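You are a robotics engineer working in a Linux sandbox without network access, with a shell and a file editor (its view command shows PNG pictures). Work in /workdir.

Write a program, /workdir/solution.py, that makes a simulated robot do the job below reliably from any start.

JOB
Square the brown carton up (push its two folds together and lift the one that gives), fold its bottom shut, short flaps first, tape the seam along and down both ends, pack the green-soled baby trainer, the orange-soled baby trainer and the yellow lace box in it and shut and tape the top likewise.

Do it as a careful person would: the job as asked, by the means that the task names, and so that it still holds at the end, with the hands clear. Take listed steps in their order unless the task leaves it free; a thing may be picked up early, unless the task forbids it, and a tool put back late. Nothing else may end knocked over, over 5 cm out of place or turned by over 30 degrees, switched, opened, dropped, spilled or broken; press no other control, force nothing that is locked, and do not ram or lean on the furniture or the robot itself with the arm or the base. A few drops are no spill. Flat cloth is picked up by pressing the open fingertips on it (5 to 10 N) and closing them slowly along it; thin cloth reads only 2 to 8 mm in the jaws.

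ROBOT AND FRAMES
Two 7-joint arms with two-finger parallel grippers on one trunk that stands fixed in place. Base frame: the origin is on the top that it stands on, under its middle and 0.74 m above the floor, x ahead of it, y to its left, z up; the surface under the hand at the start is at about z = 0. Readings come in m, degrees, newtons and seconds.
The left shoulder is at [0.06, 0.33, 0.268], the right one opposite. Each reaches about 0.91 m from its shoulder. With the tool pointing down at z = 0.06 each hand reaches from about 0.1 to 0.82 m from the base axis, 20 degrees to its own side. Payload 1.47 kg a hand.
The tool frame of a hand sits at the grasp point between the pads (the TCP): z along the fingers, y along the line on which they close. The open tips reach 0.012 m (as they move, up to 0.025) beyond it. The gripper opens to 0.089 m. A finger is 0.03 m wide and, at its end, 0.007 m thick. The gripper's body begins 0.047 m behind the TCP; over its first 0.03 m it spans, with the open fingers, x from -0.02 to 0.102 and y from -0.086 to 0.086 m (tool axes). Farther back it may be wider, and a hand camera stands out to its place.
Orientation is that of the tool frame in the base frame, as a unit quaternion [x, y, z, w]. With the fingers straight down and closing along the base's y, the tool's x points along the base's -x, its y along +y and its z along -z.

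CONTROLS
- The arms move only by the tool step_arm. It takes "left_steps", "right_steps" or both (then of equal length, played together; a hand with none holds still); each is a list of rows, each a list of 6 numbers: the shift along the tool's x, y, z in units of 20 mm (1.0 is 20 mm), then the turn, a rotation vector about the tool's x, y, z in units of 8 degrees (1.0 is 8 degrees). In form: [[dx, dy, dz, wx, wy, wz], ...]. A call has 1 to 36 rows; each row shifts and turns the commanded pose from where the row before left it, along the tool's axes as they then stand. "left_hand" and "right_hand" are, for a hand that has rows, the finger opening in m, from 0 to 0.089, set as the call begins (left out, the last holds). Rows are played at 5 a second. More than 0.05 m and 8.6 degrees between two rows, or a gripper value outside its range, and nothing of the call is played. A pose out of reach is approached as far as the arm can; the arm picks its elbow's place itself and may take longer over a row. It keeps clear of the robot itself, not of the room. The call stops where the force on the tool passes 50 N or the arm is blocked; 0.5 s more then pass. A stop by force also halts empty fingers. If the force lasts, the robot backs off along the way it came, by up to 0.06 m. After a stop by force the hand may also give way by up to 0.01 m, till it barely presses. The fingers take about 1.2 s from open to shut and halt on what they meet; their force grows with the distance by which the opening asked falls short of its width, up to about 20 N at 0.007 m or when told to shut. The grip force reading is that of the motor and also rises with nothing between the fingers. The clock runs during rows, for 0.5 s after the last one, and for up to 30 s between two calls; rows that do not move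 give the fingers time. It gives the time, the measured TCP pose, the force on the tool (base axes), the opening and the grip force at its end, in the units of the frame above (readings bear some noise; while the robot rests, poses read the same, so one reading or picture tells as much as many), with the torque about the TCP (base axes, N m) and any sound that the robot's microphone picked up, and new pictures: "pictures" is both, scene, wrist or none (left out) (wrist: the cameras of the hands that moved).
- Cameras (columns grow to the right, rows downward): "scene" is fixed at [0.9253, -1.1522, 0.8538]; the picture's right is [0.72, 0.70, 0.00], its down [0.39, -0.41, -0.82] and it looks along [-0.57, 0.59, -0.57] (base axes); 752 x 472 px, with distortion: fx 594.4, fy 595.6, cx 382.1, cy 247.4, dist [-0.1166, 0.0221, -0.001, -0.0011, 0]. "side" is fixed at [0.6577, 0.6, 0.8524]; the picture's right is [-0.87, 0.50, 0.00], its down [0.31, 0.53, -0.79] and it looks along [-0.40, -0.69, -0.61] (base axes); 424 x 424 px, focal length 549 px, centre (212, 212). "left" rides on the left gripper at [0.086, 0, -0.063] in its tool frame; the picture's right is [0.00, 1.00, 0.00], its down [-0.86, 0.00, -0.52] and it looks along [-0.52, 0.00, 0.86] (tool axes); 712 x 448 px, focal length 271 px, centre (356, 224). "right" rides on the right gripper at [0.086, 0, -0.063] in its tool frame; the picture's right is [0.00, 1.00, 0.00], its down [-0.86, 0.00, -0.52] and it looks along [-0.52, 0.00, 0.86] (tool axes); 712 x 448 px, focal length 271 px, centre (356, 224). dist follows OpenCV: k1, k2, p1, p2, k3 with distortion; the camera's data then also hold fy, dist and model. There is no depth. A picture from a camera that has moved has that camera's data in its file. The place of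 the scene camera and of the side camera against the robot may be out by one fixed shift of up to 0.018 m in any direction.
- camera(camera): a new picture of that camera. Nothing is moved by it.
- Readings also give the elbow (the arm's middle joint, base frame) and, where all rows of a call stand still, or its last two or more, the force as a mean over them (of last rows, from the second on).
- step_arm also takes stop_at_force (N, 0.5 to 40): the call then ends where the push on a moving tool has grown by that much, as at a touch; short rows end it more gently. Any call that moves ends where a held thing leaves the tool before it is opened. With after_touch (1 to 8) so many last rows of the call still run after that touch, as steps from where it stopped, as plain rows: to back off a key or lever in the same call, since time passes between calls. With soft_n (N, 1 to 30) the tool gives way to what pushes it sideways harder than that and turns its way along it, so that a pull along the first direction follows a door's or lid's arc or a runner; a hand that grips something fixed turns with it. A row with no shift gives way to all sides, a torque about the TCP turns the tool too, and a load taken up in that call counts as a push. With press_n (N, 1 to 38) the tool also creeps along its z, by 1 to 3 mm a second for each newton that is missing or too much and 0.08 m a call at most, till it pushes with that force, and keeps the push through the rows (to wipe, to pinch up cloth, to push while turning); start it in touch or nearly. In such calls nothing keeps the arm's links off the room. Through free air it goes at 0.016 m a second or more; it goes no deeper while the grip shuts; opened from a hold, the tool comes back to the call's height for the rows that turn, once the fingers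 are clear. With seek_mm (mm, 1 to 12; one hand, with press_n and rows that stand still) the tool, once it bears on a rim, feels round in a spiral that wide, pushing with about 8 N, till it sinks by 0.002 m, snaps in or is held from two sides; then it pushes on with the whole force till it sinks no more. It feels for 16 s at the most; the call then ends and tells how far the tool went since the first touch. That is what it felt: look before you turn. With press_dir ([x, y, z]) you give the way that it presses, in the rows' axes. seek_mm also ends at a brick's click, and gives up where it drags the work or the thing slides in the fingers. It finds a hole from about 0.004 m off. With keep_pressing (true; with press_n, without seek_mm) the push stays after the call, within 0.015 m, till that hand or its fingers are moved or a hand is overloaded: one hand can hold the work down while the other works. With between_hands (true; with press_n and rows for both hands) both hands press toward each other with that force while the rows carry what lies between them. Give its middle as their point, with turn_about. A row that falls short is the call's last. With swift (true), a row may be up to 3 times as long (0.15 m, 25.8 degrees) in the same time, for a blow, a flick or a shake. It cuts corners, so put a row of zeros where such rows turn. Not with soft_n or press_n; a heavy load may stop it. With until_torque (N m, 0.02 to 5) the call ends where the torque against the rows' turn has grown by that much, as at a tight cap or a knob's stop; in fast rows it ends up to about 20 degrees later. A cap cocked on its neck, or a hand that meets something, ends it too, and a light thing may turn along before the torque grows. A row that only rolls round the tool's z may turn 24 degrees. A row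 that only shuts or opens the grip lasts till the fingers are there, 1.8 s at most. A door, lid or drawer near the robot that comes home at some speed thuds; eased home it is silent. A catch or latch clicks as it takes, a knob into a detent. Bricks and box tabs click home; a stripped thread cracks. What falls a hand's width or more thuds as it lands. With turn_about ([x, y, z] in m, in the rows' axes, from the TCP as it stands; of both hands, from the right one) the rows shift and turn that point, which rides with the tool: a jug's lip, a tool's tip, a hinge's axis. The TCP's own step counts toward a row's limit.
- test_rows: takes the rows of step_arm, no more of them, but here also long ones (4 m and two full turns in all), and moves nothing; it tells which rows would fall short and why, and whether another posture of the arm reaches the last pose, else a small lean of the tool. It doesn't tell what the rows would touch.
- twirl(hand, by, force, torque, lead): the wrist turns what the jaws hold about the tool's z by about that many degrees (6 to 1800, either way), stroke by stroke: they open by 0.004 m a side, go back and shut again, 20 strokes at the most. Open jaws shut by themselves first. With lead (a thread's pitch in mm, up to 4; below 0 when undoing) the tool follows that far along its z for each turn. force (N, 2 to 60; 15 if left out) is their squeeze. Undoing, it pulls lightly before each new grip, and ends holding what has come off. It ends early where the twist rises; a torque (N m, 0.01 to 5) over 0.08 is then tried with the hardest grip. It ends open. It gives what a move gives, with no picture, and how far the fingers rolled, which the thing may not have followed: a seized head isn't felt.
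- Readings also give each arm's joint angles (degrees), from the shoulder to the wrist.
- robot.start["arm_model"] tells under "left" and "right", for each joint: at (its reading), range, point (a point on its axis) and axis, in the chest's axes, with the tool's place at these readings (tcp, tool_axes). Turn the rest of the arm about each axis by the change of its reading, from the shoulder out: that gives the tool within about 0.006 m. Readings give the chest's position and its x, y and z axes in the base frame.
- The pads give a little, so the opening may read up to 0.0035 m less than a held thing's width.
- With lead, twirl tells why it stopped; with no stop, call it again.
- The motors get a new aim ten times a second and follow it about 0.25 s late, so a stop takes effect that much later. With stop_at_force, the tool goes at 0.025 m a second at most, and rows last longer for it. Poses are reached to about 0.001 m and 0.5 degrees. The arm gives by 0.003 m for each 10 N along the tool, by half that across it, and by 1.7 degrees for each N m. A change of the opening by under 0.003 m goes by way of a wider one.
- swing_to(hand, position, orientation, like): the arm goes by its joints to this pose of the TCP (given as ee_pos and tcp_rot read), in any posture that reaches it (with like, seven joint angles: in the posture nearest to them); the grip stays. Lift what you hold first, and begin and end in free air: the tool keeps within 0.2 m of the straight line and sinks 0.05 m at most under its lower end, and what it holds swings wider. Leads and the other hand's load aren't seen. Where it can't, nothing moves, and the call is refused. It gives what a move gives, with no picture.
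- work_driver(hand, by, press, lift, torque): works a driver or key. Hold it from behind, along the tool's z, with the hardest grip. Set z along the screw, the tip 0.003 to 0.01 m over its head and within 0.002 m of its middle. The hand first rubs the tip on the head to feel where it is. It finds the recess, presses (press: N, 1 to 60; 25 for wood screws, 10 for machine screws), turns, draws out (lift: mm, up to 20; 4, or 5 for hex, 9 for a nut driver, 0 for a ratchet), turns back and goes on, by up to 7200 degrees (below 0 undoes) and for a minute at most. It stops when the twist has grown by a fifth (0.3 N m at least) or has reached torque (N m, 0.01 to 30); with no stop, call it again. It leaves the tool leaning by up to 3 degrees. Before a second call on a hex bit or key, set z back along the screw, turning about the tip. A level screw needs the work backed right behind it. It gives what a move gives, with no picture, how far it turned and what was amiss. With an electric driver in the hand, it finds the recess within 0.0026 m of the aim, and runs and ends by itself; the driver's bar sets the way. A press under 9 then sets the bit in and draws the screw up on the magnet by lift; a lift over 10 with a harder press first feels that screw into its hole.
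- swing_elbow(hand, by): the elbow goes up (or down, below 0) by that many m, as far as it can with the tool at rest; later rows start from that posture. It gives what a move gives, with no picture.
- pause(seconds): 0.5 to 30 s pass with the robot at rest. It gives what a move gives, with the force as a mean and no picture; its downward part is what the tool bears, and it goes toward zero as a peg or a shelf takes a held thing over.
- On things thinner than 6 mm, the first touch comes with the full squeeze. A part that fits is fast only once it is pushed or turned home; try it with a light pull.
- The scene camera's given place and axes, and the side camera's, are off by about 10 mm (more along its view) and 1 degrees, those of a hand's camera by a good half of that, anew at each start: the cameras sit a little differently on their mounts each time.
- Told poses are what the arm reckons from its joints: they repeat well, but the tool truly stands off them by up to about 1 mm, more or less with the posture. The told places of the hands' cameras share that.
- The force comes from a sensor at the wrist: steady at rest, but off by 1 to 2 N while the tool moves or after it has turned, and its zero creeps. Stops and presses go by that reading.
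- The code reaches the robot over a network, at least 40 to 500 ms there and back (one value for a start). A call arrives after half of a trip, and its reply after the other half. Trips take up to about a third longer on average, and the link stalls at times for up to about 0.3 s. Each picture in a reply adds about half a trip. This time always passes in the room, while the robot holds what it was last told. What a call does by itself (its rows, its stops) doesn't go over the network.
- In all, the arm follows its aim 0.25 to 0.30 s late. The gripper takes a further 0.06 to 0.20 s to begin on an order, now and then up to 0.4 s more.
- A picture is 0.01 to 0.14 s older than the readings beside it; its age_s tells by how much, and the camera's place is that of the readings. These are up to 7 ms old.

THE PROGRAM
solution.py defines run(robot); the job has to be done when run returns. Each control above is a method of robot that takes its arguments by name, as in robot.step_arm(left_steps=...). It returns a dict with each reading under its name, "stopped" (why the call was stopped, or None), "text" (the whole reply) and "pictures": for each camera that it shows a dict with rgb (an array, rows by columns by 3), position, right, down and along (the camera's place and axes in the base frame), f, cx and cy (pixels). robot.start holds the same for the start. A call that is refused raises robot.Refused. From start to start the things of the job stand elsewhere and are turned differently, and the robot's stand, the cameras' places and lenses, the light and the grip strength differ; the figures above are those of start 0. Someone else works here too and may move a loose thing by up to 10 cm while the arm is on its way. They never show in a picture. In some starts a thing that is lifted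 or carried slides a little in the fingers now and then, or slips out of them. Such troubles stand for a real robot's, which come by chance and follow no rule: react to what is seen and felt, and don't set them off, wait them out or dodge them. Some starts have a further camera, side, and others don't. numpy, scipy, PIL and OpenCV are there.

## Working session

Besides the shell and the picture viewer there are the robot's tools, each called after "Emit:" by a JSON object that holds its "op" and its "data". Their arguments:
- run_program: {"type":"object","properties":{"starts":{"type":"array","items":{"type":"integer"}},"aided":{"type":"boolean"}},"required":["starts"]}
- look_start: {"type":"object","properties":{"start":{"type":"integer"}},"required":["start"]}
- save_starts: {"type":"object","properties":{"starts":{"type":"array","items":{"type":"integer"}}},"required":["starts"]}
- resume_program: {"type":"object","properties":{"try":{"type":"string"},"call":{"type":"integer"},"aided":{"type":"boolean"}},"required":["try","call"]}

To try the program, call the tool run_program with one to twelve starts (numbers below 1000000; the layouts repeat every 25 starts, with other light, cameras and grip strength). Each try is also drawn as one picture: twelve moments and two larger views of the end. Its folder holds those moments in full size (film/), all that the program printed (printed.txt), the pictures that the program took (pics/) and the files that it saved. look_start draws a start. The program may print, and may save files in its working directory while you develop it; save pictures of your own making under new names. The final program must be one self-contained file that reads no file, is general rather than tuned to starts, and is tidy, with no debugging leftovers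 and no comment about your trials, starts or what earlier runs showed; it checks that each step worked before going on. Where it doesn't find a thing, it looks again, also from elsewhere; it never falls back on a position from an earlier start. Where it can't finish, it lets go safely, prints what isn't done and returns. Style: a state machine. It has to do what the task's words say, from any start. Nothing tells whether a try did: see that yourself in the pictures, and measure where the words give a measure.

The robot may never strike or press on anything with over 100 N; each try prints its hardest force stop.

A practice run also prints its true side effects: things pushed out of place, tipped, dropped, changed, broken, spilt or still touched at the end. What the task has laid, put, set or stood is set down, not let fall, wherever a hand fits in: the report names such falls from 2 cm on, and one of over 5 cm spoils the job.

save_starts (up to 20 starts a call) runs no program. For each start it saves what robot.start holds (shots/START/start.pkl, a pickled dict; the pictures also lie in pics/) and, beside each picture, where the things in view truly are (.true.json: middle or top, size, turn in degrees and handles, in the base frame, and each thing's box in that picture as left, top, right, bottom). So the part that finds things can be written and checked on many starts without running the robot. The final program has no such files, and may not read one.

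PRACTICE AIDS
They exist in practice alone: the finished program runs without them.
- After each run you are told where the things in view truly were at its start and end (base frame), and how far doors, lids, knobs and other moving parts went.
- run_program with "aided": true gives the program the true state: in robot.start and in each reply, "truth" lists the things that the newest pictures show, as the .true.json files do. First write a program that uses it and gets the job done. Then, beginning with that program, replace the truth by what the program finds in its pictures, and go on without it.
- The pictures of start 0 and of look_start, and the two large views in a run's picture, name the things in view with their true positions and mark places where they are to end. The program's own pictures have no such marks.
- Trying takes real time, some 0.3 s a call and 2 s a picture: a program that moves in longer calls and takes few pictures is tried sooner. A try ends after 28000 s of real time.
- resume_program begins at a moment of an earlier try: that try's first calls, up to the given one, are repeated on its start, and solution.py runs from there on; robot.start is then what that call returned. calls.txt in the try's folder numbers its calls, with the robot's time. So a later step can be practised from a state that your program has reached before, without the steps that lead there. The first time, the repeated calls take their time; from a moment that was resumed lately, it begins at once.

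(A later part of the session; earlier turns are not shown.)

```bash
cd /workdir && cat src/a_geom.py src/c_things.py
```

```text
"""Squares up a flat carton, shuts and tapes its bottom, packs it, and shuts and tapes its top.

Lengths are in metres and angles in degrees; a pose is a 4 x 4 matrix in the base frame.
The job is the state machine in class Job; Eyes finds things, Rig moves the arms.
"""
import collections
import functools
import itertools
import re

import cv2
import numpy as np
from numpy.linalg import inv, norm
from scipy.ndimage import map_coordinates
from scipy.optimize import least_squares
from scipy.spatial.transform import Rotation

LEFT, RIGHT = 'left', 'right'
HANDS = (LEFT, RIGHT)
SIDE = {LEFT: 1, RIGHT: -1}
OTHER = {LEFT: RIGHT, RIGHT: LEFT}
X, Y, Z = np.eye(3)
OPEN = 0.089


class Trouble(Exception):
    """A step did not come out as it should."""


# ---------------------------------------------------------------- geometry

def sin(angle):
    return np.sin(np.radians(angle))


def cos(angle):
    return np.cos(np.radians(angle))


def wrap(angle, period=360):
    return (angle + period / 2) % period - period / 2


def shift(*offset):
    T = np.eye(4)
    T[:3, 3] = np.ravel(offset)
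    return T


def turn(axis, angle):
    T = np.eye(4)
    T[:3, :3] = Rotation.from_rotvec(np.radians(angle) * np.asarray(axis)).as_matrix()
    return T


def on_table(x, y, yaw=0.0):
    return shift(x, y, 0) @ turn(Z, yaw)


def yaw_of(T):
    return np.degrees(np.arctan2(T[1, 0], T[0, 0]))


def raised(T, height):
    return shift(0, 0, height) @ T


def apply(T, points):
    return np.asarray(points, float) @ T[:3, :3].T + T[:3, 3]


def down(heading):
    """The tool pointing down, with its camera toward the heading."""
    return turn(Z, heading) @ turn(X, 180)


def gap(a, b):
    """Distance and angle between two poses."""
    cosine = (np.trace(a[:3, :3].T @ b[:3, :3]) - 1) / 2
    return norm(a[:3, 3] - b[:3, 3]), np.degrees(np.arccos(np.clip(cosine, -1, 1)))


def rotation_vector(T):
    return Rotation.from_matrix(T[:3, :3]).as_rotvec(degrees=True)


def blend(a, b, share):
    T = a @ turn(rotation_vector(inv(a) @ b), share)
    T[:3, 3] += share * (b[:3, 3] - a[:3, 3])
    return T


def fill_in(ways, step, angle):
    """Cuts each hand's list of poses into short steps that the hands take together."""
    paths = {hand: [way[0]] for hand, way in ways.items()}
    for i in range(1, max(map(len, ways.values()))):
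        legs = {hand: (paths[hand][-1], way[min(i, len(way) - 1)]) for hand, way in ways.items()}
        count = max(1, int(np.ceil(max(np.max(np.divide(gap(*leg), (step, angle))) for leg in legs.values()))))
        for hand, leg in legs.items():
            paths[hand] += [blend(*leg, (k + 1) / count) for k in range(count)]
    return paths


class Block:
    """A box in a frame, given by its ranges along that frame's axes."""

    def __init__(self, frame, *ranges):
        self.frame = frame @ shift(np.mean(ranges, axis=1))
        self.back = inv(self.frame)
        self.half = np.ptp(ranges, axis=1) / 2

    def distance(self, points):
        excess = np.abs(apply(self.back, points)) - self.half
        return norm(np.maximum(excess, 0), axis=-1) + np.minimum(excess.max(-1), 0)


def nearest(blocks, points):
    return min(block.distance(points).min() for block in blocks)


# ---------------------------------------------------------------- the things

GREEN, ORANGE, LACES = 'green-soled trainer', 'orange-soled trainer', 'lace box'
GUN, CARTON, LEAFLET = 'tape gun', 'carton', 'leaflet'
GOODS = (LACES, ORANGE, GREEN)

# A thing's frame lies on the table under it. A trainer's x points to its toe, the gun's to its nose.
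EXTENT = {GREEN: ((-0.074, 0.074), (-0.0265, 0.0265), (0, 0.058)),
          ORANGE: ((-0.074, 0.074), (-0.0265, 0.0265), (0, 0.058)),
          LACES: ((-0.045, 0.045), (-0.02, 0.02), (0, 0.026)),
          GUN: ((-0.153, 0.153), (-0.056, 0.069), (0, 0.058))}

# The carton's y runs along its seams. While it lies, its frame is under the long wall that is
# lowest, its top flaps point along x, and the fold that gives is toward -y.
LENGTH, WIDTH, WALL, FLAP, CARD = 0.22, 0.15, 0.092, 0.075, 0.004
TUBE = WALL + 2 * FLAP
END, FLANK = LENGTH / 2 + CARD, WIDTH / 2 + CARD

# The stances that the carton goes through, with its reach along x and its height in each.
FLAT, LYING, INVERTED, ON_SIDE, UPRIGHT = 'flat', 'lying', 'inverted', 'on its side', 'upright'
REACH = {FLAT: TUBE / 2, LYING: TUBE / 2, INVERTED: FLANK, ON_SIDE: 0.0855, UPRIGHT: FLANK}
HEIGHT = {FLAT: 0.013, LYING: 2 * FLANK, INVERTED: 0.171, ON_SIDE: 2 * FLANK, UPRIGHT: 0.096}
SHEET = ((-TUBE / 2, TUBE / 2), (-LENGTH / 2 - WIDTH, LENGTH / 2), (0, HEIGHT[FLAT]))

GUN_GRIP, GUN_ROLLER, GUN_NOSE, ROLLER_RADIUS = (-0.112, -0.012, 0.03), (0.139, -0.044, 0.029), (0.151, 0, 0), 0.012
GUN_BALLS = np.array([(0.139, -0.044, z, 0.013) for z in (0.01, 0.029, 0.048)]
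                     + [(0.105, -0.015, z, 0.018) for z in (0.012, 0.044)]
                     + [(0.035 + 0.032 * cos(a), 0.015 + 0.032 * sin(a), z, 0.024)
                        for a in range(0, 360, 45) for z in (0.016, 0.042)]
                     + [(x, -0.012, 0.029, 0.02) for x in (-0.035, -0.07)] + [(-0.015, y, 0.008, 0.015) for y in (-0.012, 0.01)])

# The leaflet's frame is at the middle of its front edge, with x pointing in under its face.
LEAFLET_WIDTH, LEAFLET_FACE, LEAFLET_LEAN = 0.42, 0.297, 26.8


def corners(ranges):
    return np.array(list(itertools.product(*ranges)), float)


def footprint(name, pose, margin=0.0):
    """Points spread over the patch of table that a thing covers."""
    along, across, _ = np.add(EXTENT[name], (-margin, margin))
    return apply(pose, corners((np.linspace(*along, 9), np.linspace(*across, 4), [0.01])))


def blocks_of(name, pose):
    if name == LEAFLET:
        across = -LEAFLET_WIDTH / 2, LEAFLET_WIDTH / 2
        return [Block(pose @ turn(Y, LEAFLET_LEAN), (0, 0.06), across, (0, LEAFLET_FACE)), Block(pose, (0.01, 0.2), across, (0, 0.01))]
    return [Block(pose, *EXTENT[name])]


def carton_blocks(pose, stance):
    if stance == FLAT:
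        return [Block(pose, *SHEET)]
    flaps = 0.06 if stance in (INVERTED, UPRIGHT) else 0
    return [Block(pose, (-REACH[stance], REACH[stance]), (-END, END), (0, HEIGHT[stance] + flaps))]


def oval(x, y, z, length, width=None, count=12):
    angles = np.linspace(0, 360, count, endpoint=False)
    return np.c_[x + length / 2 * cos(angles), y + (width or length) / 2 * sin(angles), np.full(count, z)]


def border(ranges, out):
    """Points round the top of a box, this far outside it."""
    along, across = (np.linspace(low - out, high + out, 5) for low, high in ranges[:2])
    return np.array([(x, y, ranges[2][1]) for x in along for y in across if x in along[::4] or y in across[::4]])


# A thing is found by its marks, and then measured by the outlines of its parts, which are listed by colour.
# The parts may depend on further values, each within about its spread of 0.
Looks = collections.namedtuple('Looks', 'marks parts spreads', defaults=[()])


def box_looks(colour, ranges):
    marks = [(colour, border(ranges, -0.006)), ('not ' + colour, border(ranges, 0.008))]
    return Looks(marks, lambda: {colour: [corners(ranges)]})


def trainer_looks(colour):
    marks = [('pale', oval(-0.042, 0, 0.057, 0.02, 0.008)), (colour, oval(-0.043, 0, 0.057, 0.044, 0.028)),
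             (colour, oval(-0.004, 0, 0.052, 0.03, 0.01)), ('black', oval(0.042, 0, 0.035, 0.02, 0.012))]
    heel = np.vstack([oval(-0.04, 0, 0.003, 0.068, 0.047), oval(-0.042, 0, 0.03, 0.06, 0.042), oval(-0.044, 0, 0.057, 0.05, 0.03)])
    front = np.vstack([oval(0.014, 0, 0.004, 0.11, 0.054), oval(0.02, 0, 0.02, 0.108, 0.052), oval(-0.01, 0, 0.05, 0.04, 0.02)])
    return Looks(marks, lambda: {'not grey': [heel, front], 'pale': [oval(-0.042, 0, 0.0578, 0.036, 0.019, 24)]})


def gun_looks():
    marks = [('red', oval(0.035, 0.015, 0.056, 0.056)), ('orange', oval(0.035, 0.015, 0.054, 0.093)),
             ('red', oval(-0.09, -0.012, 0.04, 0.11, 0.008))]
    hub = oval(0.035, 0.015, 0.055, 0.073, count=24)
    handle = np.array([(x, -0.012 + y, 0.029 + z) for x in (-0.152, -0.026) for y, z, _ in oval(0, 0, 0, 0.024, 0.036)])
    return Looks(marks, lambda: {'red': [hub, handle]})


def carton_looks(stance, flaps):
    """The squared carton. Its shape has a skew and, while it stands, a change of angle for each upper flap."""
    reach, height = REACH[stance], HEIGHT[stance]
    inside = np.add(((-reach, reach), (-END, END), (0, height)), (CARD, -CARD))

    def parts(skew=0.0, *bends):
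        shear = np.eye(4)
        shear[1, 0 if flaps else 2] = skew
        shapes = [np.vstack([corners(inside + CARD * np.outer(axis, (-1, 1))) for axis in (X, Y, Z)])]
        for k, bend in enumerate(bends):
            out, half, z = ((LENGTH / 2, WIDTH / 2 - CARD, height - 2 * CARD), (WIDTH / 2, LENGTH / 2, height - CARD))[k % 2]
            hinge = turn(Z, 90 - 90 * k) @ shift(out, 0, z) @ turn(Y, -flaps[k % 2] - bend)
            shapes.append(apply(hinge, corners(((0, CARD), (-half, half), (0, FLAP)))))
        return {'card': [apply(shear, shape) for shape in shapes]}

    marks = [('card', border(((-reach, reach), (-END, END), (0, z)), -0.007)) for z in (0.007, height - 0.007)]
    if flaps and not flaps[1]:
        marks.append(('card', corners(((-WIDTH / 2, WIDTH / 2), (-0.1, 0, 0.1), [height + FLAP - 0.02]))))
    return Looks(marks, parts, (0.05, 8, 8, 8, 8) if flaps else (0.05,))


LOOKS = {GREEN: trainer_looks('green'), ORANGE: trainer_looks('orange'), GUN: gun_looks(),
         LACES: box_looks('yellow', EXTENT[LACES]), CARTON: box_looks('card', SHEET)}
```

```bash
cd /workdir && cat src/b_arm.py
```

```text
# ---------------------------------------------------------------- the arms

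def chain(link, radius, *points):
    """Balls (link, x, y, z, radius) that fill a tube through the points."""
    balls = []
        count = int(np.ceil(norm(np.subtract(a, b)) / (0.9 * radius)))
        balls += [(link, *p, radius) for p in np.linspace(a, b, count, endpoint=False)]
    return balls + [(link, *points[-1], radius)]


def spin(axis, radians):
    """Rotation matrices about one coordinate axis."""
    i, j = (axis + 1) % 3, (axis + 2) % 3
    R = np.zeros(np.shape(radians) + (3, 3))
    R[..., axis, axis] = 1
    R[..., i, i] = R[..., j, j] = np.cos(radians)
    R[..., j, i] = np.sin(radians)
    R[..., i, j] = -R[..., j, i]
    return R


class Arm:
    """Kinematics of one arm, and its shape as balls. Q is a stack of postures."""

    LIMITS = np.array([[-175, 175], [-116, 118], [-175, 175], [-3, 181], [-175, 175], [-95, 178], [-175, 175]])
    LINKS = np.array([[0, 0, 0], [0, 0, 0], [0, 0, 0], [0.0525, 0, 0.293], [-0.0775, 0, 0.3425],
                      [0, 0, 0], [-0.076, 0, 0.2469]])
    SHAPE = np.array(
        chain(0, 0.052, (0, 0, -0.22), (0, 0, 0))
        + chain(2, 0.046, (0, 0.075, 0), (0, 0.072, 0.11), (0, 0, 0.15), (0, 0, 0.21))
        + chain(3, 0.046, (0.026, 0, 0.25), (0.0525, 0.022, 0.293))
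        + chain(4, 0.043, (0, -0.065, 0), (-0.0775, -0.06, 0.08), (-0.0775, 0.014, 0.11), (-0.0775, 0, 0.23))
        + chain(5, 0.032, (0, -0.035, -0.105), (0, -0.06, -0.055))
        + chain(6, 0.042, (0, -0.047, 0), (0, 0.02, 0), (-0.076, 0, 0), (-0.076, 0, 0.09))
        + [(7, 0, y, -0.115, 0.037) for y in (-0.015, 0.015)] + [(7, 0, y, -0.075, 0.032) for y in (-0.022, 0.022)]
        + [(7, -0.038, 0, -0.095, 0.024), (7, 0.088, 0, -0.072, 0.02), (7, 0.06, 0, -0.098, 0.015)])
    TOOL_FLIP = np.array([-1, -1, 1])

    def __init__(self, side):
        self.shoulder = np.array([0.06, 0.33 * side, 0.268])
        self.sense = np.array([-side, 1] * 3 + [-side], float)
        self.link = self.SHAPE[:, 0].astype(int)
        self.centres = self.SHAPE[:, 1:4] * [1, -side, 1]
        self.radii = self.SHAPE[:, 4]
        a, b = self.link[:, None], self.link[None]
        self.pairs = np.nonzero((a <= 2) & (b >= 5) | (a == 0) & (b >= 3) | (a == 4) & (b == 7)
                                | (a == 2) & (b == 4) & (self.centres[None, :, 2] > 0.15))

    def frames(self, Q):
        """Axes and origins of the base, the six inner links and the tool."""
        Q = np.radians(np.atleast_2d(Q)) * self.sense
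        R, P = [np.tile(np.eye(3), (len(Q), 1, 1))], [np.tile(self.shoulder, (len(Q), 1))]
        for i in range(7):
            P.append(P[-1] + R[-1] @ self.LINKS[i])
            R.append(R[-1] @ spin(1 if i % 2 else 2, Q[:, i]))
        R[-1] = R[-1] * self.TOOL_FLIP
        return np.stack(R, 1), np.stack(P, 1)

    def tool(self, q):
        R, P = self.frames(q)
        T = shift(P[0, 7])
        T[:3, :3] = R[0, 7]
        return T

    def balls(self, Q, extra):
        """Centres and radii of the arm's balls, followed by extra ones that ride on the tool."""
        R, P = self.frames(Q)
        link = np.r_[self.link, np.full(len(extra), 7)]
        centres = np.vstack([self.centres, extra[:, :3]])
        return P[:, link] + np.einsum('nkij,kj->nki', R[:, link], centres), np.r_[self.radii, extra[:, 3]]

    def spare_travel(self, Q):
        return np.minimum(Q - self.LIMITS[:, 0], self.LIMITS[:, 1] - Q).min(-1)

    def pitch(self, Q):
        """How far the tool is tipped from pointing down, about the line between its pads."""
        up = self.frames(Q)[0][:, 7, 2]
        return np.degrees(np.arctan2(up[:, 0], -up[:, 2]))

    def postures(self, T):
        """All postures that put the tool at T, one for each branch and setting of the last joint."""
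        rolls = np.arange(-170, 171, 5.0)
        q7 = np.radians(np.tile(rolls, 2)) * self.sense[6]
        R6 = (T[:3, :3] * self.TOOL_FLIP) @ spin(2, -q7)
        reach = T[:3, 3] - R6 @ self.LINKS[6] - self.shoulder
        upper, fore = self.LINKS[3], self.LINKS[4]
        with np.errstate(invalid='ignore'):
            bend = np.arccos(((reach ** 2).sum(1) - upper @ upper - fore @ fore) / (2 * norm(upper) * norm(fore)))
            q4 = np.arctan2(upper[0], upper[2]) - np.arctan2(fore[0], fore[2]) + bend
            in_forearm = spin(1, -q4) @ upper + fore
            in_wrist = np.einsum('nji,nj->ni', R6, reach)
            q5 = np.arcsin(-in_wrist[:, 1] / in_forearm[:, 0])
        q5[len(rolls):] = np.pi - q5[len(rolls):]
        q6 = np.arctan2(in_forearm[:, 0] * np.cos(q5), in_forearm[:, 2]) - np.arctan2(in_wrist[:, 0], in_wrist[:, 2])
        R3 = R6 @ spin(1, -q6) @ spin(2, -q5) @ spin(1, -q4)
        Q = np.column_stack([np.arctan2(R3[:, 1, 2], R3[:, 0, 2]), np.arccos(np.clip(R3[:, 2, 2], -1, 1)),
                             np.arctan2(R3[:, 2, 1], -R3[:, 2, 0]), q4, q5, q6, q7])
        Q = np.vstack([Q, Q * [1, -1, 1, 1, 1, 1, 1] + [np.pi, 0, np.pi, 0, 0, 0, 0]])
        Q = wrap(np.degrees(Q) * self.sense)
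        return Q[self.spare_travel(Q) > 0]

    def follow(self, Q, path):
        """The postures by which step_arm takes the tool along the path from each of Q, and the worst miss."""
        Q = np.atleast_2d(Q)
        track, miss = [], np.zeros(len(Q))
        for T in path:
            for gain in (0.5, 1, 1):
                R, P = self.frames(Q)
                axes = np.stack([R[:, i + 1, :, 1 if i % 2 else 2] * self.sense[i] for i in range(7)], 1)
                J = np.concatenate([np.cross(axes, P[:, 7:] - P[:, 1:]), 0.3 * axes], 2)
                E = T[:3, :3] @ R[:, 7].transpose(0, 2, 1)
                error = np.c_[T[:3, 3] - P[:, 7], 0.15 * (E[:, [2, 0, 1], [1, 2, 0]] - E[:, [1, 2, 0], [2, 0, 1]])]
                step = J @ np.linalg.solve(J.transpose(0, 2, 1) @ J + 1e-5 * np.eye(6), error[..., None])
                Q = Q + gain * np.degrees(step[..., 0])
            miss = np.maximum(miss, norm(error, axis=1))
            track.append(Q)
        return np.stack(track, 1), miss


def tip_length(width):
    """How far the fingertips reach beyond the TCP at an opening."""
    return np.interp(width, [0, 0.03, 0.06, 0.075, OPEN], [0.0245, 0.024, 0.021, 0.017, 0.012])


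def finger_balls(width):
    tip = tip_length(width)
    return np.array([(0, s * (width / 2 + out), tip - back, 0.014) for s in (-1, 1)
                     for out, back in ((0.003, 0.012), (0.008, 0.036), (0.018, 0.06), (0.028, 0.08))])


NO_BALLS = np.zeros((0, 4))
BASE = np.eye(4)
MAST = [Block(BASE, (-0.02, 0.02), (-0.02, 0.02), (0, 2)), Block(BASE, (-0.09, 0.07), (-0.035, 0.035), (0, 0.11))]
FENCE = [Block(BASE, (-2, 2), (-2, 2), (-1, 0)), Block(BASE, (0.61, 2), (-2, 2), (0, 2)), Block(BASE, (-2, -0.31), (-2, 2), (0, 2)),
         Block(BASE, (0.18, 2), (0.5, 2), (0, 2)), Block(BASE, (-2, 2), (0.48, 2), (0, 0.2)),
         Block(BASE, (-2, 2), (-2, -0.86), (0, 0.2)), Block(BASE, (0.46, 2), (-2, -0.59), (0, 0.16))]
REST = np.array([-5.0, -44, 0, 132, 0, 92, -5])
SHOULDER_BACK = np.array([135.0, -12, -115, 43, 12, 124, 0])
EASY, FAIR, TOO_AWKWARD = 1.3, 3, 25


class Rig:
    """Moves the arms, keeping them clear of each other and of the known obstacles."""

    def __init__(self, robot):
        self.robot = robot
        self.reply = robot.start
        self.arms = {hand: Arm(SIDE[hand]) for hand in HANDS}
        self.aim = {hand: self.pose(hand) for hand in HANDS}
        self.load = {hand: NO_BALLS for hand in HANDS}
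        self.obstacles = {'mast': MAST, 'fence': FENCE}
        self.dead_ends = collections.defaultdict(list)
        self.sounds = []

    # readings

    def pose(self, hand):
        T = shift(self.reply[hand + '_ee_pos'])
        T[:3, :3] = Rotation.from_quat(self.reply[hand + '_tcp_rot']).as_matrix()
        return T

    def joints(self, hand):
        return np.array(self.reply[hand + '_joint angles'], float)

    def force(self, hand):
        return np.array(self.reply[hand + '_ft_force'], float)

    def width(self, hand):
        return self.reply[hand + '_width']

    # planning

    def balls(self, hand, Q):
        return self.arms[hand].balls(Q, np.vstack([finger_balls(self.width(hand)), self.load[hand]]))

    def clearance(self, hand, Q, touching=None):
        """For each posture the arm's distance from itself and from the room.

        With touching, the obstacles it names do not count, nor do the fingers and their load.
        """
        arm = self.arms[hand]
        centres, radii = self.balls(hand, Q)
        i, j = arm.pairs
        own = (norm(centres[:, i] - centres[:, j], axis=2) - radii[i] - radii[j]).min(1)
        moving = slice(np.count_nonzero(arm.link == 0), len(radii) if touching is None else len(arm.link))
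        blocks = [b for name, group in self.obstacles.items() if name not in (touching or ()) for b in group]
        room = np.min([(b.distance(centres[:, moving]) - radii[moving]).min(1) for b in blocks], axis=0)
        trunk, held = slice(np.count_nonzero(arm.link <= 4)), slice(len(arm.link), None)
        return own, np.minimum(room, ball_gap(centres[:, trunk], radii[trunk], centres[:, held], radii[held]))

    def spacing(self, hand, Q):
        """For each posture the arm's distance from the other arm as it stands."""
        return ball_gap(*self.balls(hand, Q), *self.balls(OTHER[hand], self.joints(OTHER[hand])))

    def tracks(self, hand, path, alone):
        """The joint tracks by which the arm can follow a path, with their strain, the easiest first.

        An arm is reluctant to turn its wrist over, and if it works alone, to turn its shoulder round.
        """
        arm = self.arms[hand]
        starts = arm.postures(path[0])
        for posture in self.dead_ends[hand]:
            starts = starts[np.abs(starts - posture).max(1) > 40]
        if not len(starts):
            return []
        Q, miss = arm.follow(starts, path)
        jump = np.abs(np.diff(Q, axis=1, prepend=Q[:, :1])).max((1, 2))
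        strain = (shortfall(arm.spare_travel(Q).min(1), 22, 6) + (jump / 25) ** 2 + 1000 * (miss > 0.01)
                  + ((Q[:, :, [1, 2, 4]] / [90, 200, 200]) ** 2).sum(2).mean(1)
                  + (2 + 6 * alone) * (Q[:, 0, 5] < 0) + alone * ((Q[:, 0, [0, 2]] / 135) ** 4).sum(1)
                  + (((Q[:, 0] - self.joints(hand)) / [250, 250, 250, 250, 250, 250, 600]) ** 2).sum(1))
        Q = Q[:, spread(len(path), 40)]
        return [(strain[k], Q[k]) for k in np.argsort(strain) if strain[k] < TOO_AWKWARD]

    def plan(self, ways, touching=(), partner=None, limit=TOO_AWKWARD):
        """The cost and the joint tracks of the easiest manner to follow the ways; no tracks if all cost over the limit.

        With a way for one hand only, partner is the posture of the other arm.
        """
        options = {hand: self.tracks(hand, path, len(ways) == 1) for hand, path in fill_in(ways, 0.03, 8).items()}
        for hand in set(HANDS) - set(ways):
            options[hand] = [(0, np.array([self.joints(hand) if partner is None else partner]))]

        @functools.cache
        def examine(hand, k):
            cost, Q = options[hand][k]
            if hand in ways:
                own, room = (d.min() for d in self.clearance(hand, Q, touching))
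                cost += shortfall(own, 0.072, 0.006) + shortfall(room, 0.025, 0.007)
            return cost, self.balls(hand, Q)

        best = np.inf, None
        for (i, (left_strain, left)), (j, (right_strain, right)) in itertools.product(*(enumerate(options[hand]) for hand in HANDS)):
            if left_strain + right_strain < limit and examine(LEFT, i)[0] + right_strain < limit:
                cost = examine(LEFT, i)[0] + examine(RIGHT, j)[0]
                if cost < limit:
                    cost += shortfall(ball_gap(*examine(LEFT, i)[1], *examine(RIGHT, j)[1]).min(), 0.06, 0.011)
                if cost < limit:
                    best, limit = (cost, {LEFT: left, RIGHT: right}), cost
        return best

    def choose(self, ways, touching=(), hands=HANDS, enough=EASY):
        """The first of the ways that one arm follows easily enough while the other gives room, or else
        the least awkward: (cost, hand, index)."""
        best = TOO_AWKWARD, None, None
        for (index, way), hand in itertools.product(enumerate(ways), hands):
            cost = self.plan({hand: way}, touching, giving_room(hand, way), 0.9 * best[0])[0]
            if cost < best[0]:
                best = cost, hand, index
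            if cost < enough:
                break
        return best

    def route(self, hand, goal, attempt=0):
        """Postures through which the arm can swing to the goal, or None. Each attempt finds another way.

        Two trees of free swings grow from both ends till they meet. What the hand carries is
        not tipped about the line between the pads, on which it could turn.
        """
        arm, start = self.arms[hand], self.joints(hand)
        ends = np.array([start, goal])
        at_ends = np.array([*self.clearance(hand, ends), self.spacing(hand, ends)]) - 0.004
        random, berth = np.random.default_rng(attempt), (0, 0.012, 0, 0.025, 0.005)[attempt]
        lever = norm(self.load[hand][:, :3], axis=1).max(initial=0)
        pitches, first, last = arm.pitch(ends), arm.tool(start), arm.tool(goal)

        def free(Q):
            away = np.abs(Q[:, None] - ends).max(2)
            needed = np.minimum((at_ends[:, None] + (0.0002 + berth / 40) * away).min(2), np.add([[0.05], [0.03], [0.06]], berth))
            distances = np.array([*self.clearance(hand, Q), self.spacing(hand, Q)])
            tipped = np.abs(arm.pitch(Q) - pitches.mean()) - np.ptp(pitches) / 2
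            return (distances > needed).all(0) & (tipped * lever < 2) & (arm.spare_travel(Q) > min(8, *arm.spare_travel(ends)) - 1)

        def advance(a, b):
            """b, if the arm gets there from a; else a posture well before it is blocked."""
            line = np.linspace(a, b, int(np.abs(a - b).max() / 3) + 2)
            for k in range(1, len(line), 12):
                blocked = np.flatnonzero(~free(line[k:k + 12]))
                if len(blocked):
                    return line[int(0.7 * (k + blocked[0] - 1))]
            return b

        def over_the_way(scatter, tree):
            """A posture that holds the tool over its straight way."""
            share = np.clip(random.uniform(-0.2, 1.2), 0, 1)
            q = start + share * (goal - start) + random.normal(0, scatter, 7)
            T = blend(first, last, share)
            T[:3, 3] += random.uniform((-1, -1, 0), (1, 1, 2)) * scatter / 250
            yaw, lean = random.normal(0, scatter, 2)
            T[:3, :3] = (turn(Z, yaw / 2) @ turn(np.cross(Z, T[:3, 1]), lean) @ T)[:3, :3]
            return min(arm.postures(T), key=lambda option: norm(option - q), default=q)

        def wrist_high(scatter, tree):
            shares = np.clip(random.uniform(-0.5, 1.5, 2), 0, 1).repeat((4, 3))
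            q = start + shares * (goal - start) + random.normal(0, scatter / 2, 7)
            q[[1, 3]] = q[1] * random.uniform(), random.uniform(50, 120)
            return q

        def near_the_tree(scatter, tree):
            return tree[random.integers(len(tree))][-1] + random.normal(0, 1.5 * scatter, 7) * random.integers(2, size=7)

        def grow(tree, target):
            branch = min(tree, key=lambda branch: norm((branch[-1] - target) * [1, 1, 1, 1, 0.6, 0.6, 0.3]))
            tree.append([*branch, advance(branch[-1], target)])
            return tree[-1] if (tree[-1][-1] != branch[-1]).any() else tree.pop()

        if at_ends[2, 1] < 0.01:
            return None
        if attempt < 2 and advance(start, goal) is goal:
            return [goal]
        trees = [[start]], [[goal]]
        for k in range(700):
            sample = (over_the_way, wrist_high, near_the_tree)[0 if lever > 0.1 else k // 2 % 3]
            branch = grow(trees[k % 2], sample(random.uniform(5, min(25 + k / 4, 60)), trees[k % 2]))
            other = grow(trees[1 - k % 2], branch[-1])
            if other[-1] is branch[-1]:
                way, stops = (other + branch[::-1] if k % 2 else branch + other[::-1]), [start]
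                while len(way) > 1:
                    beyond = range(len(way) - 1 - (len(stops) == 1), 1, -1)
                    way = way[next((i for i in beyond if advance(way[0], way[i]) is way[i]), 1):]
                    stops.append(way[0])
                return stops[1:]
        return None

    # motion

    def take_in(self, reply):
        self.reply = reply
        for line in reply['text'].splitlines():
            if line.startswith('heard:'):
                self.sounds += [word.strip() for word in line[6:].split(',')]

    def swing(self, hand, goal):
        """One straight move of the joints, in halves where the tool would stray far; returns whether it got there."""
        arm, start = self.arms[hand], self.joints(hand)
        T = arm.tool(goal)
        places = arm.frames(np.linspace(start, goal, 9))[1][:, 7]
        strays = (norm(places - np.linspace(places[0], places[-1], 9), axis=1).max() > 0.14
                  or places[:, 2].min() < places[[0, -1], 2].min() - 0.03)
        if not strays:
            try:
                self.take_in(self.robot.swing_to(hand=hand, position=T[:3, 3].tolist(), like=goal.tolist(),
                                                 orientation=Rotation.from_matrix(T[:3, :3]).as_quat().tolist()))
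            except self.robot.Refused:
                if np.abs(goal - start).max() < 15:
                    return False
            else:
                self.aim[hand] = self.pose(hand) if self.reply['stopped'] else T
                if self.reply['stopped']:
                    raise Trouble(f'the {hand} arm was stopped on its way')
                return self.stands_at(hand, goal)
        return self.swing(hand, (start + goal) / 2) and self.swing(hand, goal)

    def travel(self, hand, goal):
        for attempt in range(5):
            stops = self.route(hand, goal, attempt)
            if stops is None and attempt == 0:
                break
            if stops is not None and all(self.swing(hand, q) for q in stops):
                return True
        return False

    def ready(self, ways, touching=()):
        """Brings each hand to the start of its way, in a posture that suits all of the way."""
        for _ in range(4):
            cost, tracks = self.plan(ways, touching)
            if cost > TOO_AWKWARD:
                break
            order = sorted(ways, key=lambda hand: -self.spacing(hand, tracks[hand][:1])[0])
            if len(ways) > 1 and self.route(order[0], tracks[order[0]][0]) is None:
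                self.rest(order[1])
            if all(self.travel(hand, tracks[hand][0]) for hand in order):
                stuck = self.falling_short(ways)
                if not stuck:
                    return
            else:
                stuck = [hand for hand in order if not self.stands_at(hand, tracks[hand][0])]
            for hand in stuck[:1]:
                self.dead_ends[hand].append(tracks[hand][0])
        raise Trouble('the work is out of reach for the ' + ' and '.join(ways) + ' arm')

    def falling_short(self, ways):
        """The hands that, by the robot's own reckoning, would not get along their ways."""
        paths = fill_in(ways, 0.06, 16)
        count = max(map(len, paths.values()))
        if count == 1:
            return []
        text = self.robot.test_rows(**{hand + '_steps': rows_along([path[k] for k in spread(count, 37)])
                                       for hand, path in paths.items()})['text']
        return [hand for hand in ways if hand + ' hand would fall short' in text]

    def stands_at(self, hand, posture):
        return np.abs(self.joints(hand) - posture).max() < 12

    def rest(self, hand, posture=REST):
        """Takes the hand up and out of the way, if need be after the other."""
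        if not (self.stands_at(hand, posture) or self.travel(hand, posture)
                or self.travel(OTHER[hand], REST) and self.travel(hand, posture)):
            raise Trouble(f'the {hand} arm has no free way')

    def ready_alone(self, hand, way, touching=()):
        """As ready, for one hand, to which the other arm gives room."""
        if not self.stands_at(OTHER[hand], SHOULDER_BACK):
            self.rest(OTHER[hand], giving_room(hand, way))
        self.ready({hand: way}, touching)

    def move(self, ways, widths=None, step=0.025, angle=6.0, settle=0, **options):
        """Takes the hands through their poses together; returns whether they got to the end."""
        paths = fill_in({hand: [self.aim[hand], *way] for hand, way in ways.items()}, step, angle)
        paths = {hand: path[1:] + path[-1:] * settle for hand, path in paths.items()}
        options.update({hand + '_hand': float(width) for hand, width in (widths or {}).items()})
        done = 0
        while done < max(map(len, paths.values())):
            for hand, path in paths.items():
                part = [self.aim[hand], *path[done:done + 36]]
                options[hand + '_steps'], self.aim[hand] = rows_along(part), part[-1]
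            self.take_in(self.robot.step_arm(**options))
            stopped = self.reply['stopped'] or ''
            if not stopped and 'out of reach' not in self.reply['text']:
                done += 36
                continue
            self.aim.update({hand: self.pose(hand) for hand in (HANDS if stopped else ways)})
            # Fingers that come off card they pressed on are reported as if they had lost it.
            parted = re.search(r'row (\d+) \((\w+) hand\): the held thing left', stopped)
            if not parted or len(self.load[parted[2]]):
                return False
            done += max(int(parted[1]) - 2, 0)
        return True

    def follow(self, ways, **options):
        """As move, for a motion that has to get to its end."""
        if not self.move(ways, **options):
            raise Trouble('a move of the ' + ' and '.join(ways) + ' hand was cut short')

    def grip(self, widths):
        widths = {hand: width for hand, width in widths.items() if abs(width - self.width(hand)) > 0.001}
        if widths:
            self.move({hand: [self.aim[hand]] for hand in widths}, widths, settle=1)

    def touch(self, hand, T, force):
        """Moves slowly toward T; returns whether the hand met something."""
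        self.move({hand: [T]}, step=0.002, stop_at_force=force)
        return bool(self.reply['stopped'])


def giving_room(hand, way):
    """The posture in which the other arm leaves the hand room for its way."""
    return SHOULDER_BACK if min(SIDE[hand] * T[1, 3] for T in way) < -0.09 else REST


def rows_along(path):
    steps = [inv(a) @ b for a, b in zip(path, path[1:])]
    return [np.r_[T[:3, 3] / 0.02, rotation_vector(T) / 8].tolist() for T in steps]


def spread(count, most):
    """At most so many indices, spread evenly from the first to the last of count."""
    return np.unique(np.linspace(0, count - 1, most).round().astype(int))


def ball_gap(centres_a, radii_a, centres_b, radii_b):
    """The least distance between two sets of balls, for each of a stack of such sets."""
    squares = ((centres_a ** 2).sum(2)[:, :, None] + (centres_b ** 2).sum(2)[:, None]
               - 2 * centres_a @ centres_b.transpose(0, 2, 1))
    return (np.sqrt(np.maximum(squares, 0)) - radii_a[:, None] - radii_b).min((1, 2))


def shortfall(value, wanted, scale):
    return (np.maximum(0, wanted - value) / scale) ** 2
```

```bash
cd /workdir && cat src/d1_sight.py src/d2_eyes.py
```

```text
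# ---------------------------------------------------------------- pictures

# Ranges of hue, saturation and brightness, once the bare table is made a grey of brightness 1.
COLOURS = {'card': ((14, 46), (0.23, 1), (0.12, 9)), 'yellow': ((41, 64), (0.36, 1), (0.35, 9)),
           'red': ((-18, 14), (0.36, 1), (0.25, 9)), 'orange': ((10, 38), (0.48, 1), (0.25, 9)),
           'green': ((70, 150), (0.22, 1), (0.25, 9)), 'black': ((-180, 180), (0, 0.4), (0, 0.5)),
           'pale': ((-180, 180), (0, 0.25), (0.6, 9)), 'grey': ((-180, 180), (0, 0.2), (0.48, 1.32))}
PLAIN_GREY = np.full(3, 160.0)
SPHERE = np.array([p / norm(p) for p in corners([(-1, 0, 1)] * 3) if p.any()])


class View:
    """One picture from a hand's camera, sorted into colours."""

    def __init__(self, hand, picture, balls, mount, grey):
        self.hand, self.rgb, self.focal = hand, picture['rgb'], picture['f']
        self.centre = np.array([picture['cx'], picture['cy']]) - 0.5
        self.told = shift(picture['position'])
        self.told[:3, :3] = np.column_stack([picture[axis] for axis in ('right', 'down', 'along')])
        self.adjust(mount, grey)
        hidden = np.zeros(self.rgb.shape[:2], np.uint8)
        for points in balls[:, None, :3] + (balls[:, 3, None, None] + 0.006) * SPHERE:
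            if apply(self.back, points)[:, 2].min() > 0.01:
                cv2.fillConvexPoly(hidden, cv2.convexHull(self.pixels(points).astype(np.int32)), 1)
        self.clear = hidden == 0

    def adjust(self, mount, grey):
        """Takes on how the camera truly sits on its mount, and the colour in which it shows the table."""
        self.pose = self.told @ mount
        self.back = inv(self.pose)
        self.hsv = cv2.cvtColor(cv2.GaussianBlur((self.rgb / grey).astype(np.float32), (0, 0), 0.7), cv2.COLOR_RGB2HSV)
        self.hsv[..., 0] = wrap(self.hsv[..., 0])

    def pixels(self, points):
        seen = apply(self.back, points)
        return self.centre + self.focal * seen[..., :2] / np.maximum(seen[..., 2:], 1e-3)

    def rays(self, pixels):
        rays = np.c_[(pixels - self.centre) / self.focal, np.ones(len(pixels))]
        return rays / norm(rays, axis=1, keepdims=True)

    def read(self, image, points):
        return map_coordinates(image, self.pixels(points).T[::-1], np.float64, order=1).T

    def sees(self, points):
        return self.read(self.clear, points) > 0.99

    def mask(self, colour):
        if colour.startswith('not '):
            return ~self.mask(colour[4:])
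        return cv2.inRange(self.hsv, *np.array(COLOURS[colour], float).T) > 0

    def edge_distance(self, colour):
        """For each pixel how far it lies outside the patches of a colour; below 0 inside.

        What a patch encloses belongs to it, unless it is pale as the table is.
        """
        patches = cv2.morphologyEx((self.mask(colour) & self.clear).astype(np.uint8), cv2.MORPH_CLOSE, np.ones((3, 3)))
        outlines = cv2.findContours(patches, cv2.RETR_LIST if colour == 'pale' else cv2.RETR_EXTERNAL, cv2.CHAIN_APPROX_SIMPLE)[0]
        filled = cv2.drawContours(0 * patches, [c for c in outlines if cv2.contourArea(c) > 40], -1, 1, -1)
        outside, inside = (cv2.distanceTransform(m, cv2.DIST_L2, cv2.DIST_MASK_PRECISE) for m in (1 - filled, filled | ~self.clear))
        return cv2.GaussianBlur(np.clip(outside - inside + filled - 0.5, -50, 50), (0, 0), 1)

    def outline(self, parts):
        """Points along the visible outline of some convex parts, as weights on the parts' corners."""
        points = np.vstack(parts)
        pixels, unit = self.pixels(points).astype(np.float32), np.eye(len(points))
        indices = np.split(np.arange(len(points)), np.cumsum([len(part) for part in parts])[:-1])
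        rings = [k[cv2.convexHull(pixels[k], returnPoints=False).ravel()] for k in indices]
        weights = []
        for ring in rings:
            for i, j in zip(ring, np.roll(ring, 1)):
                count = int(np.clip(norm(pixels[i] - pixels[j]) / 5, 1, 40))
                for share in (np.arange(count) + 0.5) / count:
                    weight = share * unit[i] + (1 - share) * unit[j]
                    if all(cv2.pointPolygonTest(pixels[other], weight @ pixels, True) < 0.5 for other in rings if other is not ring):
                        weights.append(weight)
        weights = np.reshape(weights, (-1, len(points)))
        return weights[self.sees(weights @ points)]


def share_of(views, colour, points):
    """For each point the share of the views seeing it that show the colour there; NaN if none sees it."""
    seen = np.array([view.sees(points) for view in views])
    shown = np.array([view.read(view.mask(colour), points) for view in views])
    return (shown * seen).sum(0) / np.where(seen.any(0), seen.sum(0), np.nan)


def search(views, marks, area, yaws):
    """The pose on the table at which the marks, pairs of a colour and points, match the views best."""
    cell = 0.005
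    margin = int(max(norm(points[:, :2], axis=1).max() for _, points in marks) / cell) + 2
    xs, ys = (np.arange(low - margin * cell, high + margin * cell, cell) for low, high in area)
    size = len(xs) - 2 * margin, len(ys) - 2 * margin
    scores = np.ones((len(yaws), *size))
    for colour, points in marks:
        shares = share_of(views, colour, np.stack(np.meshgrid(xs, ys, points[0, 2], indexing='ij'), -1)[:, :, 0])
        shares = cv2.GaussianBlur(np.nan_to_num(shares, nan=0.8 if colour.startswith('not') else 0.2), (0, 0), 0.7)
        for k, yaw in enumerate(yaws):
            offsets = np.round(apply(turn(Z, yaw), points)[:, :2] / cell).astype(int) + margin
            scores[k] *= np.mean([shares[i:i + size[0], j:j + size[1]] for i, j in offsets], 0)
    k, i, j = np.unravel_index(scores.argmax(), scores.shape)
    return on_table(xs[i + margin], ys[j + margin], yaws[k]), scores.max() ** (1 / len(marks))


def fit_outline(views, looks, start):
    """Moves and shapes a thing till the outlines of its parts run round the patches of their colours.

    Returns the share of the outlines that does, the thing's pose and the further values of its shape.
    """
    spreads = np.array([0.02, 0.02, 10, *looks.spreads])
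    edges = {(view, colour): view.edge_distance(colour) for view in views for colour in looks.parts()}

    def parts_at(values):
        T = start @ on_table(*(values * spreads)[:3])
        return {colour: [apply(T, part) for part in parts] for colour, parts in looks.parts(*(values * spreads)[3:]).items()}

    def misses(values, outlines):
        parts = parts_at(values)
        return np.concatenate([view.read(edge, outlines[view, colour] @ np.vstack(parts[colour])) for (view, colour), edge in edges.items()])

    values = np.zeros(len(spreads))
    for tolerance in (6, 3, 1.5, 1):
        outlines = {(view, colour): view.outline(parts_at(values)[colour]) for view, colour in edges}
        values = least_squares(lambda values: np.r_[misses(values, outlines), values], values, loss='cauchy',
                               f_scale=tolerance, xtol=1e-3, max_nfev=25).x
    left, values = misses(values, outlines), values * spreads
    return np.count_nonzero(np.abs(left) < 3) / max(len(left), 20), start @ on_table(*values[:3]), values[3:]


def crossing(view_a, rays_a, view_b, rays_b, mounts):
    """Where pairs of rays from two views meet, by how many pixels they miss, and the sine of their angle."""
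    A, B = view_a.told @ mounts[view_a.hand], view_b.told @ mounts[view_b.hand]
    a, b, base = rays_a @ A[:3, :3].T, rays_b @ B[:3, :3].T, B[:3, 3] - A[:3, 3]
    normal = np.cross(a, b)
    sine = norm(normal, axis=1) + 1e-9
    depth = (np.cross(base, b) * normal).sum(1) / sine ** 2
    return A[:3, 3] + depth[:, None] * a, view_a.focal * (normal @ base) / sine / np.clip(depth, 0.01, 0.6), sine


def match_features(views):
    """For each two views the rays to the features that both show."""
    found = []
    for view in views:
        keys, descriptors = cv2.SIFT_create(contrastThreshold=0.015).detectAndCompute(view.rgb, view.clear.astype(np.uint8))
        if len(keys) > 2:
            found.append((view, view.rays(np.array([key.pt for key in keys]) - 0.25), descriptors))
    pairs = []
    for (view_a, rays_a, seen_a), (view_b, rays_b, seen_b) in itertools.combinations(found, 2):
        matches = [m for m, n in cv2.BFMatcher().knnMatch(seen_a, seen_b, 2) if m.distance < 0.8 * n.distance]
        a, b = rays_a[[m.queryIdx for m in matches]], rays_b[[m.trainIdx for m in matches]]
        _, miss, sine = crossing(view_a, a, view_b, b, dict.fromkeys(HANDS, BASE))
        good = (np.abs(miss) < 14) & (sine > 0.12)
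        pairs.append((view_a, a[good], view_b, b[good]))
    return pairs


def calibrate(pairs):
    """How each camera must be off its told place for the rays to the same features to meet."""
    def mounts(values):
        return {hand: shift(v[:3] * 0.005) @ turn(v[3:], 0.5) for hand, v in zip(HANDS, values.reshape(2, 6))}

    values = np.zeros(12)
    for tolerance in (3, 1, 0.5):
        values = least_squares(lambda v: np.concatenate([crossing(*pair, mounts(v))[1] for pair in pairs] + [0.3 * v]),
                               values, loss='cauchy', f_scale=tolerance, xtol=1e-3).x
    return mounts(values)


def table_grey(views):
    pixels = np.vstack([cv2.blur(view.rgb, (5, 5))[view.clear][::7] for view in views]) + 1.0
    grey = PLAIN_GREY
    for tint in (1.4, 1.12, 1.08):
        ratios = pixels / grey
        grey = np.median(pixels[(ratios.max(1) < tint * ratios.min(1)) & (ratios.min(1) > 0.55)], axis=0)
    return grey


def find_leaflet(pairs, mounts):
    """The leaflet's pose, from the features that lie in a plane leaning as its face does; None if too few do."""
    points = np.vstack([p[(np.abs(miss) < 1) & (sine > 0.2)] for p, miss, sine in (crossing(*pair, mounts) for pair in pairs)])
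    points = points[Block(BASE, (-0.5, 0.65), (-0.9, 0.45), (0.02, 0.28)).distance(points) < 0]
    face, heading = points[:0], 0
    for yaw in range(0, 360, 2):
        depths = points @ (turn(Z, yaw) @ turn(Y, LEAFLET_LEAN))[:3, 0]
        for near in np.abs(depths - depths[::5, None]) < 0.005:
            if near.sum() > len(face):
                face, heading = points[near], yaw
    if len(face) < 25:
        return None
    x, y, z = apply(turn(Z, -heading), face).T
    slope, offset = np.polyfit(y, x - z * sin(LEAFLET_LEAN) / cos(LEAFLET_LEAN), 1)
    middles = np.arange(y.min(), y.max(), 0.002)
    covered = (np.abs(y - middles[:, None]) < LEAFLET_WIDTH / 2).sum(1)
    middle = middles[covered >= covered.max() - 1].mean()
    return turn(Z, heading) @ on_table(offset + slope * middle, middle, -np.degrees(slope))


def locate(views, looks, area, yaws, guesses=()):
    """Where a thing is: (how well it fits, pose, further values of its shape)."""
    found, score = search(views, looks.marks, area, yaws)
    fits = [fit_outline(views, looks, start) for start in ([found, *guesses] if score > 0.45 else guesses)]
    return max(fits, key=lambda fit: fit[0], default=(0, None, None))


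def facing_sheet(views, sheet):
    """The flat carton's outline is the same either way round, but the slots between its upper flaps are not."""
    def slot_brightness(T):
        lines = [apply(T, corners(((-0.11, -0.09, -0.07, 0.07, 0.09, 0.11), [LENGTH / 2 - WIDTH + off], [0.01])))
                 for off in np.arange(-0.008, 0.009, 0.001)]
        return min(np.concatenate([view.read(view.hsv[..., 2], line)[view.sees(line)] for view in views] + [[1]]).mean() for line in lines)

    return min(sheet, sheet @ on_table(0, -WIDTH, 180), key=slot_brightness)


# ---------------------------------------------------------------- looking

HAND_CAMERA = shift(0.086, 0, -0.063) @ turn(Y, -31.16) @ turn(Z, 90)
POLE_BALLS = np.array(chain(0, 0.018, (0, 0, 0.03), (0, 0, 0.7)))[:, 1:]
TABLE, MAP_CELL = ((-0.1, 0.55), (-0.8, 0.45)), 0.01
ALL_YAWS = np.arange(0, 360, 6)

# Viewpoints: where the camera is, what it looks at, and the heading of the picture's top.
SURVEY = {LEFT: [((0.40, 0.25, 0.46), (0.22, 0.22, 0), 0), ((0.26, 0.04, 0.46), (0.24, 0.1, 0), -80),
                 ((0.17, 0.08, 0.48), (0.3, 0.05, 0), -160), ((0.36, 0.05, 0.50), (0.15, -0.05, 0), 0)],
          RIGHT: [((0.40, -0.25, 0.46), (0.22, -0.22, 0), 0), ((0.26, -0.04, 0.46), (0.24, -0.1, 0), 80),
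                  ((0.17, -0.12, 0.48), (0.33, -0.15, 0), 160), ((0.3, -0.62, 0.46), (0.18, -0.58, 0), -40)]}
WIDER_SURVEY = {LEFT: [((0.42, 0.36, 0.42), (0.3, 0.34, 0), 0), ((0.14, 0.09, 0.42), (0.04, 0.18, 0), -50)],
                RIGHT: [((0.42, -0.45, 0.42), (0.32, -0.45, 0), 0), ((0.03, -0.66, 0.46), (0.02, -0.55, 0), -90),
                        ((0.14, -0.09, 0.42), (0.04, -0.18, 0), 50)]}


def viewing(eye, target, heading):
    """The pose of the tool for a viewpoint."""
    along = np.subtract(target, eye) / norm(np.subtract(target, eye))
    right = np.cross(along, (cos(heading), sin(heading), 0))
    T = shift(eye)
    T[:3, :3] = np.column_stack([right / norm(right), np.cross(along, right / norm(right)), along])
    return T @ inv(HAND_CAMERA)


def around(T, distance, angle):
    """The area and the yaws of the poses near T."""
    return T[:2, 3:] + [-distance, distance], yaw_of(T) + np.arange(-angle, angle + 1, 6)


class Eyes:
    """Finds things with the hands' cameras, and keeps their places and the rig's obstacles up to date."""

    def __init__(self, rig):
        self.rig = rig
        self.mounts, self.greys = dict.fromkeys(HANDS, BASE), dict.fromkeys(HANDS, PLAIN_GREY)
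        self.places = {}
        self.stance, self.flaps = FLAT, None
        self.bare_map = None

    def view(self, hand):
        rig = self.rig
        picture = rig.robot.camera(camera=hand)['pictures'][hand]
        arms = [rig.arms[arm].balls(rig.joints(arm), finger_balls(rig.width(arm))) for arm in HANDS]
        balls = np.vstack([POLE_BALLS, *(np.c_[centres[0], radii] for centres, radii in arms)])
        return View(hand, picture, balls, self.mounts[hand], self.greys[hand])

    def tour(self, viewpoints):
        rig, views = self.rig, []
        for hand in HANDS:
            rig.rest(OTHER[hand])
            for viewpoint in viewpoints[hand]:
                rig.ready({hand: [viewing(*viewpoint)]})
                views.append(self.view(hand))
        return views

    def survey(self, names):
        """Looks the table over for the named things, and learns from the pictures how the cameras see."""
        rig = self.rig
        if not self.places:
            rig.obstacles[LEAFLET] = [Block(BASE, (0.15, 1), (-1, 1), (0, 0.28)), Block(BASE, (-1, -0.08), (-1, 1), (0, 0.28))]
        views = [self.view(hand) for hand in HANDS]
        for viewpoints in (SURVEY, WIDER_SURVEY):
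            views += self.tour(viewpoints)
            pairs = match_features(views)
            self.mounts = calibrate(pairs)
            self.greys = {hand: table_grey([view for view in views if view.hand == hand]) for hand in HANDS}
            for view in views:
                view.adjust(self.mounts[view.hand], self.greys[view.hand])
            names = [name for name in names if not self.find(name, views, TABLE, ALL_YAWS)]
            if not names:
                break
        leaflet = find_leaflet(pairs, self.mounts)
        if leaflet is not None:
            self.note(LEAFLET, leaflet)
        elif LEAFLET not in self.places:
            rig.obstacles[LEAFLET] = rig.obstacles[LEAFLET][-1:]
        self.map_table(views)
        if names:
            raise Trouble(f'the {names[0]} is nowhere to be seen')

    def map_table(self, views):
        """Marks where there is table with nothing on it but things of the job."""
        cells = np.stack(np.meshgrid(*(np.arange(*span, MAP_CELL) for span in TABLE), 0, indexing='ij'), -1)[:, :, 0]
        self.bare_map = np.nan_to_num(share_of(views, 'grey', cells)) > 0.25
        for name in (*GOODS, GUN, CARTON):
            for block in self.rig.obstacles.get(name, ()):
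                self.bare_map |= block.distance(cells) < 0.012

    def bare(self, points):
        cells = (points[:, :2] - np.array(TABLE)[:, 0]) / MAP_CELL
        return map_coordinates(self.bare_map, cells.T, order=0).all()

    def note(self, name, place):
        self.places[name] = place
        self.rig.obstacles[name] = carton_blocks(place, self.stance) if name == CARTON else blocks_of(name, place)

    def expect(self, stance, flaps=None, place=None):
        """Takes on what the hands have done to the carton; flaps are the angles of the short and the long ones."""
        self.stance, self.flaps = stance, flaps
        self.note(CARTON, self.places[CARTON] if place is None else place)

    def find(self, name, views, area, yaws):
        squared = name == CARTON and self.stance != FLAT
        looks = carton_looks(self.stance, self.flaps) if squared else LOOKS[name]
        fit, place, _ = locate(views, looks, area, yaws, [self.places[name]] if squared else [])
        if fit < 0.45:
            return False
        if name == CARTON and name not in self.places:
            place = facing_sheet(views, place)
        elif name == CARTON and gap(place, self.places[name])[1] > 90:
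            place = place @ on_table(0, 0 if squared else -WIDTH, 180)
        self.note(name, place)
        return True

    def spot(self, name, *hands, distance=0.03, angle=18):
        """Measures, from where the hands are, a thing that ought to be about where it was."""
        if not self.find(name, [self.view(hand) for hand in hands], *around(self.places[name], distance, angle)):
            raise Trouble(f'the {name} is not where it was')
        return self.places[name]

    def lies_still(self, name, hand):
        """Whether a thing right under the hand lies where it was measured."""
        fit, place, _ = fit_outline([self.view(hand)], LOOKS[name], self.places[name])
        return fit > 0.3 and gap(place, self.places[name])[0] < 0.012

    def in_hand(self, name, hand, hold):
        """How a thing is held now that it may have slid or turned between the pads; None if it is not seen."""
        pads, tool = turn(X, 90), self.rig.pose(hand)
        parts = {colour: [apply(inv(hold @ pads), part) for part in group] for colour, group in LOOKS[name].parts().items()}
        fit, place, _ = fit_outline([self.view(hand)], Looks([], lambda: parts), tool @ pads)
        return hold @ pads @ inv(place) @ tool if fit > 0.4 else None

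    def carton(self):
        """Measures the carton from above both its ends."""
        self.rig.ready(both(lambda hand: [edge_on(hand, (0.255, 0.115 * SIDE[hand] - 0.035, 0.35), 12)]))
        self.rig.grip(both(lambda hand: OPEN))
        return self.spot(CARTON, *HANDS, distance=0.13, angle=36)

    def seam_taped(self):
        """Whether the carton is redder on the seam, and down both ends, than beside it."""
        top = raised(self.carton(), HEIGHT[self.stance])

        def redness(view, run, aside):
            """The tint at a run from the middle, measured along the tape's way, this far to both sides."""
            x, run, _ = corners((np.add.outer((-aside, aside), (-0.004, 0, 0.004)).ravel(), run + np.array([-0.004, 0, 0.004]), [0])).T
            points = apply(top, np.c_[x, SIDE[view.hand] * np.minimum(run, END), np.minimum(END - run, 0)])
            return np.median(view.read((view.rgb[..., 0] + 1.0) / (view.rgb[..., 1] + 1.0), points))

        return all(redness(view, run, 0.011) > 1.045 * redness(view, run, 0.04)
                   for view in map(self.view, HANDS) for run in (0.01, 0.03, 0.05, 0.07, 0.09, END + 0.022, END + 0.037))

    def in_carton(self, name, hand):
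        floor = self.places[CARTON]
        place, score = search([self.view(hand)], LOOKS[name].marks, *around(floor, LENGTH / 2, 180))
        return score > 0.35 and abs((inv(floor) @ place)[0, 3]) < WIDTH / 2
```

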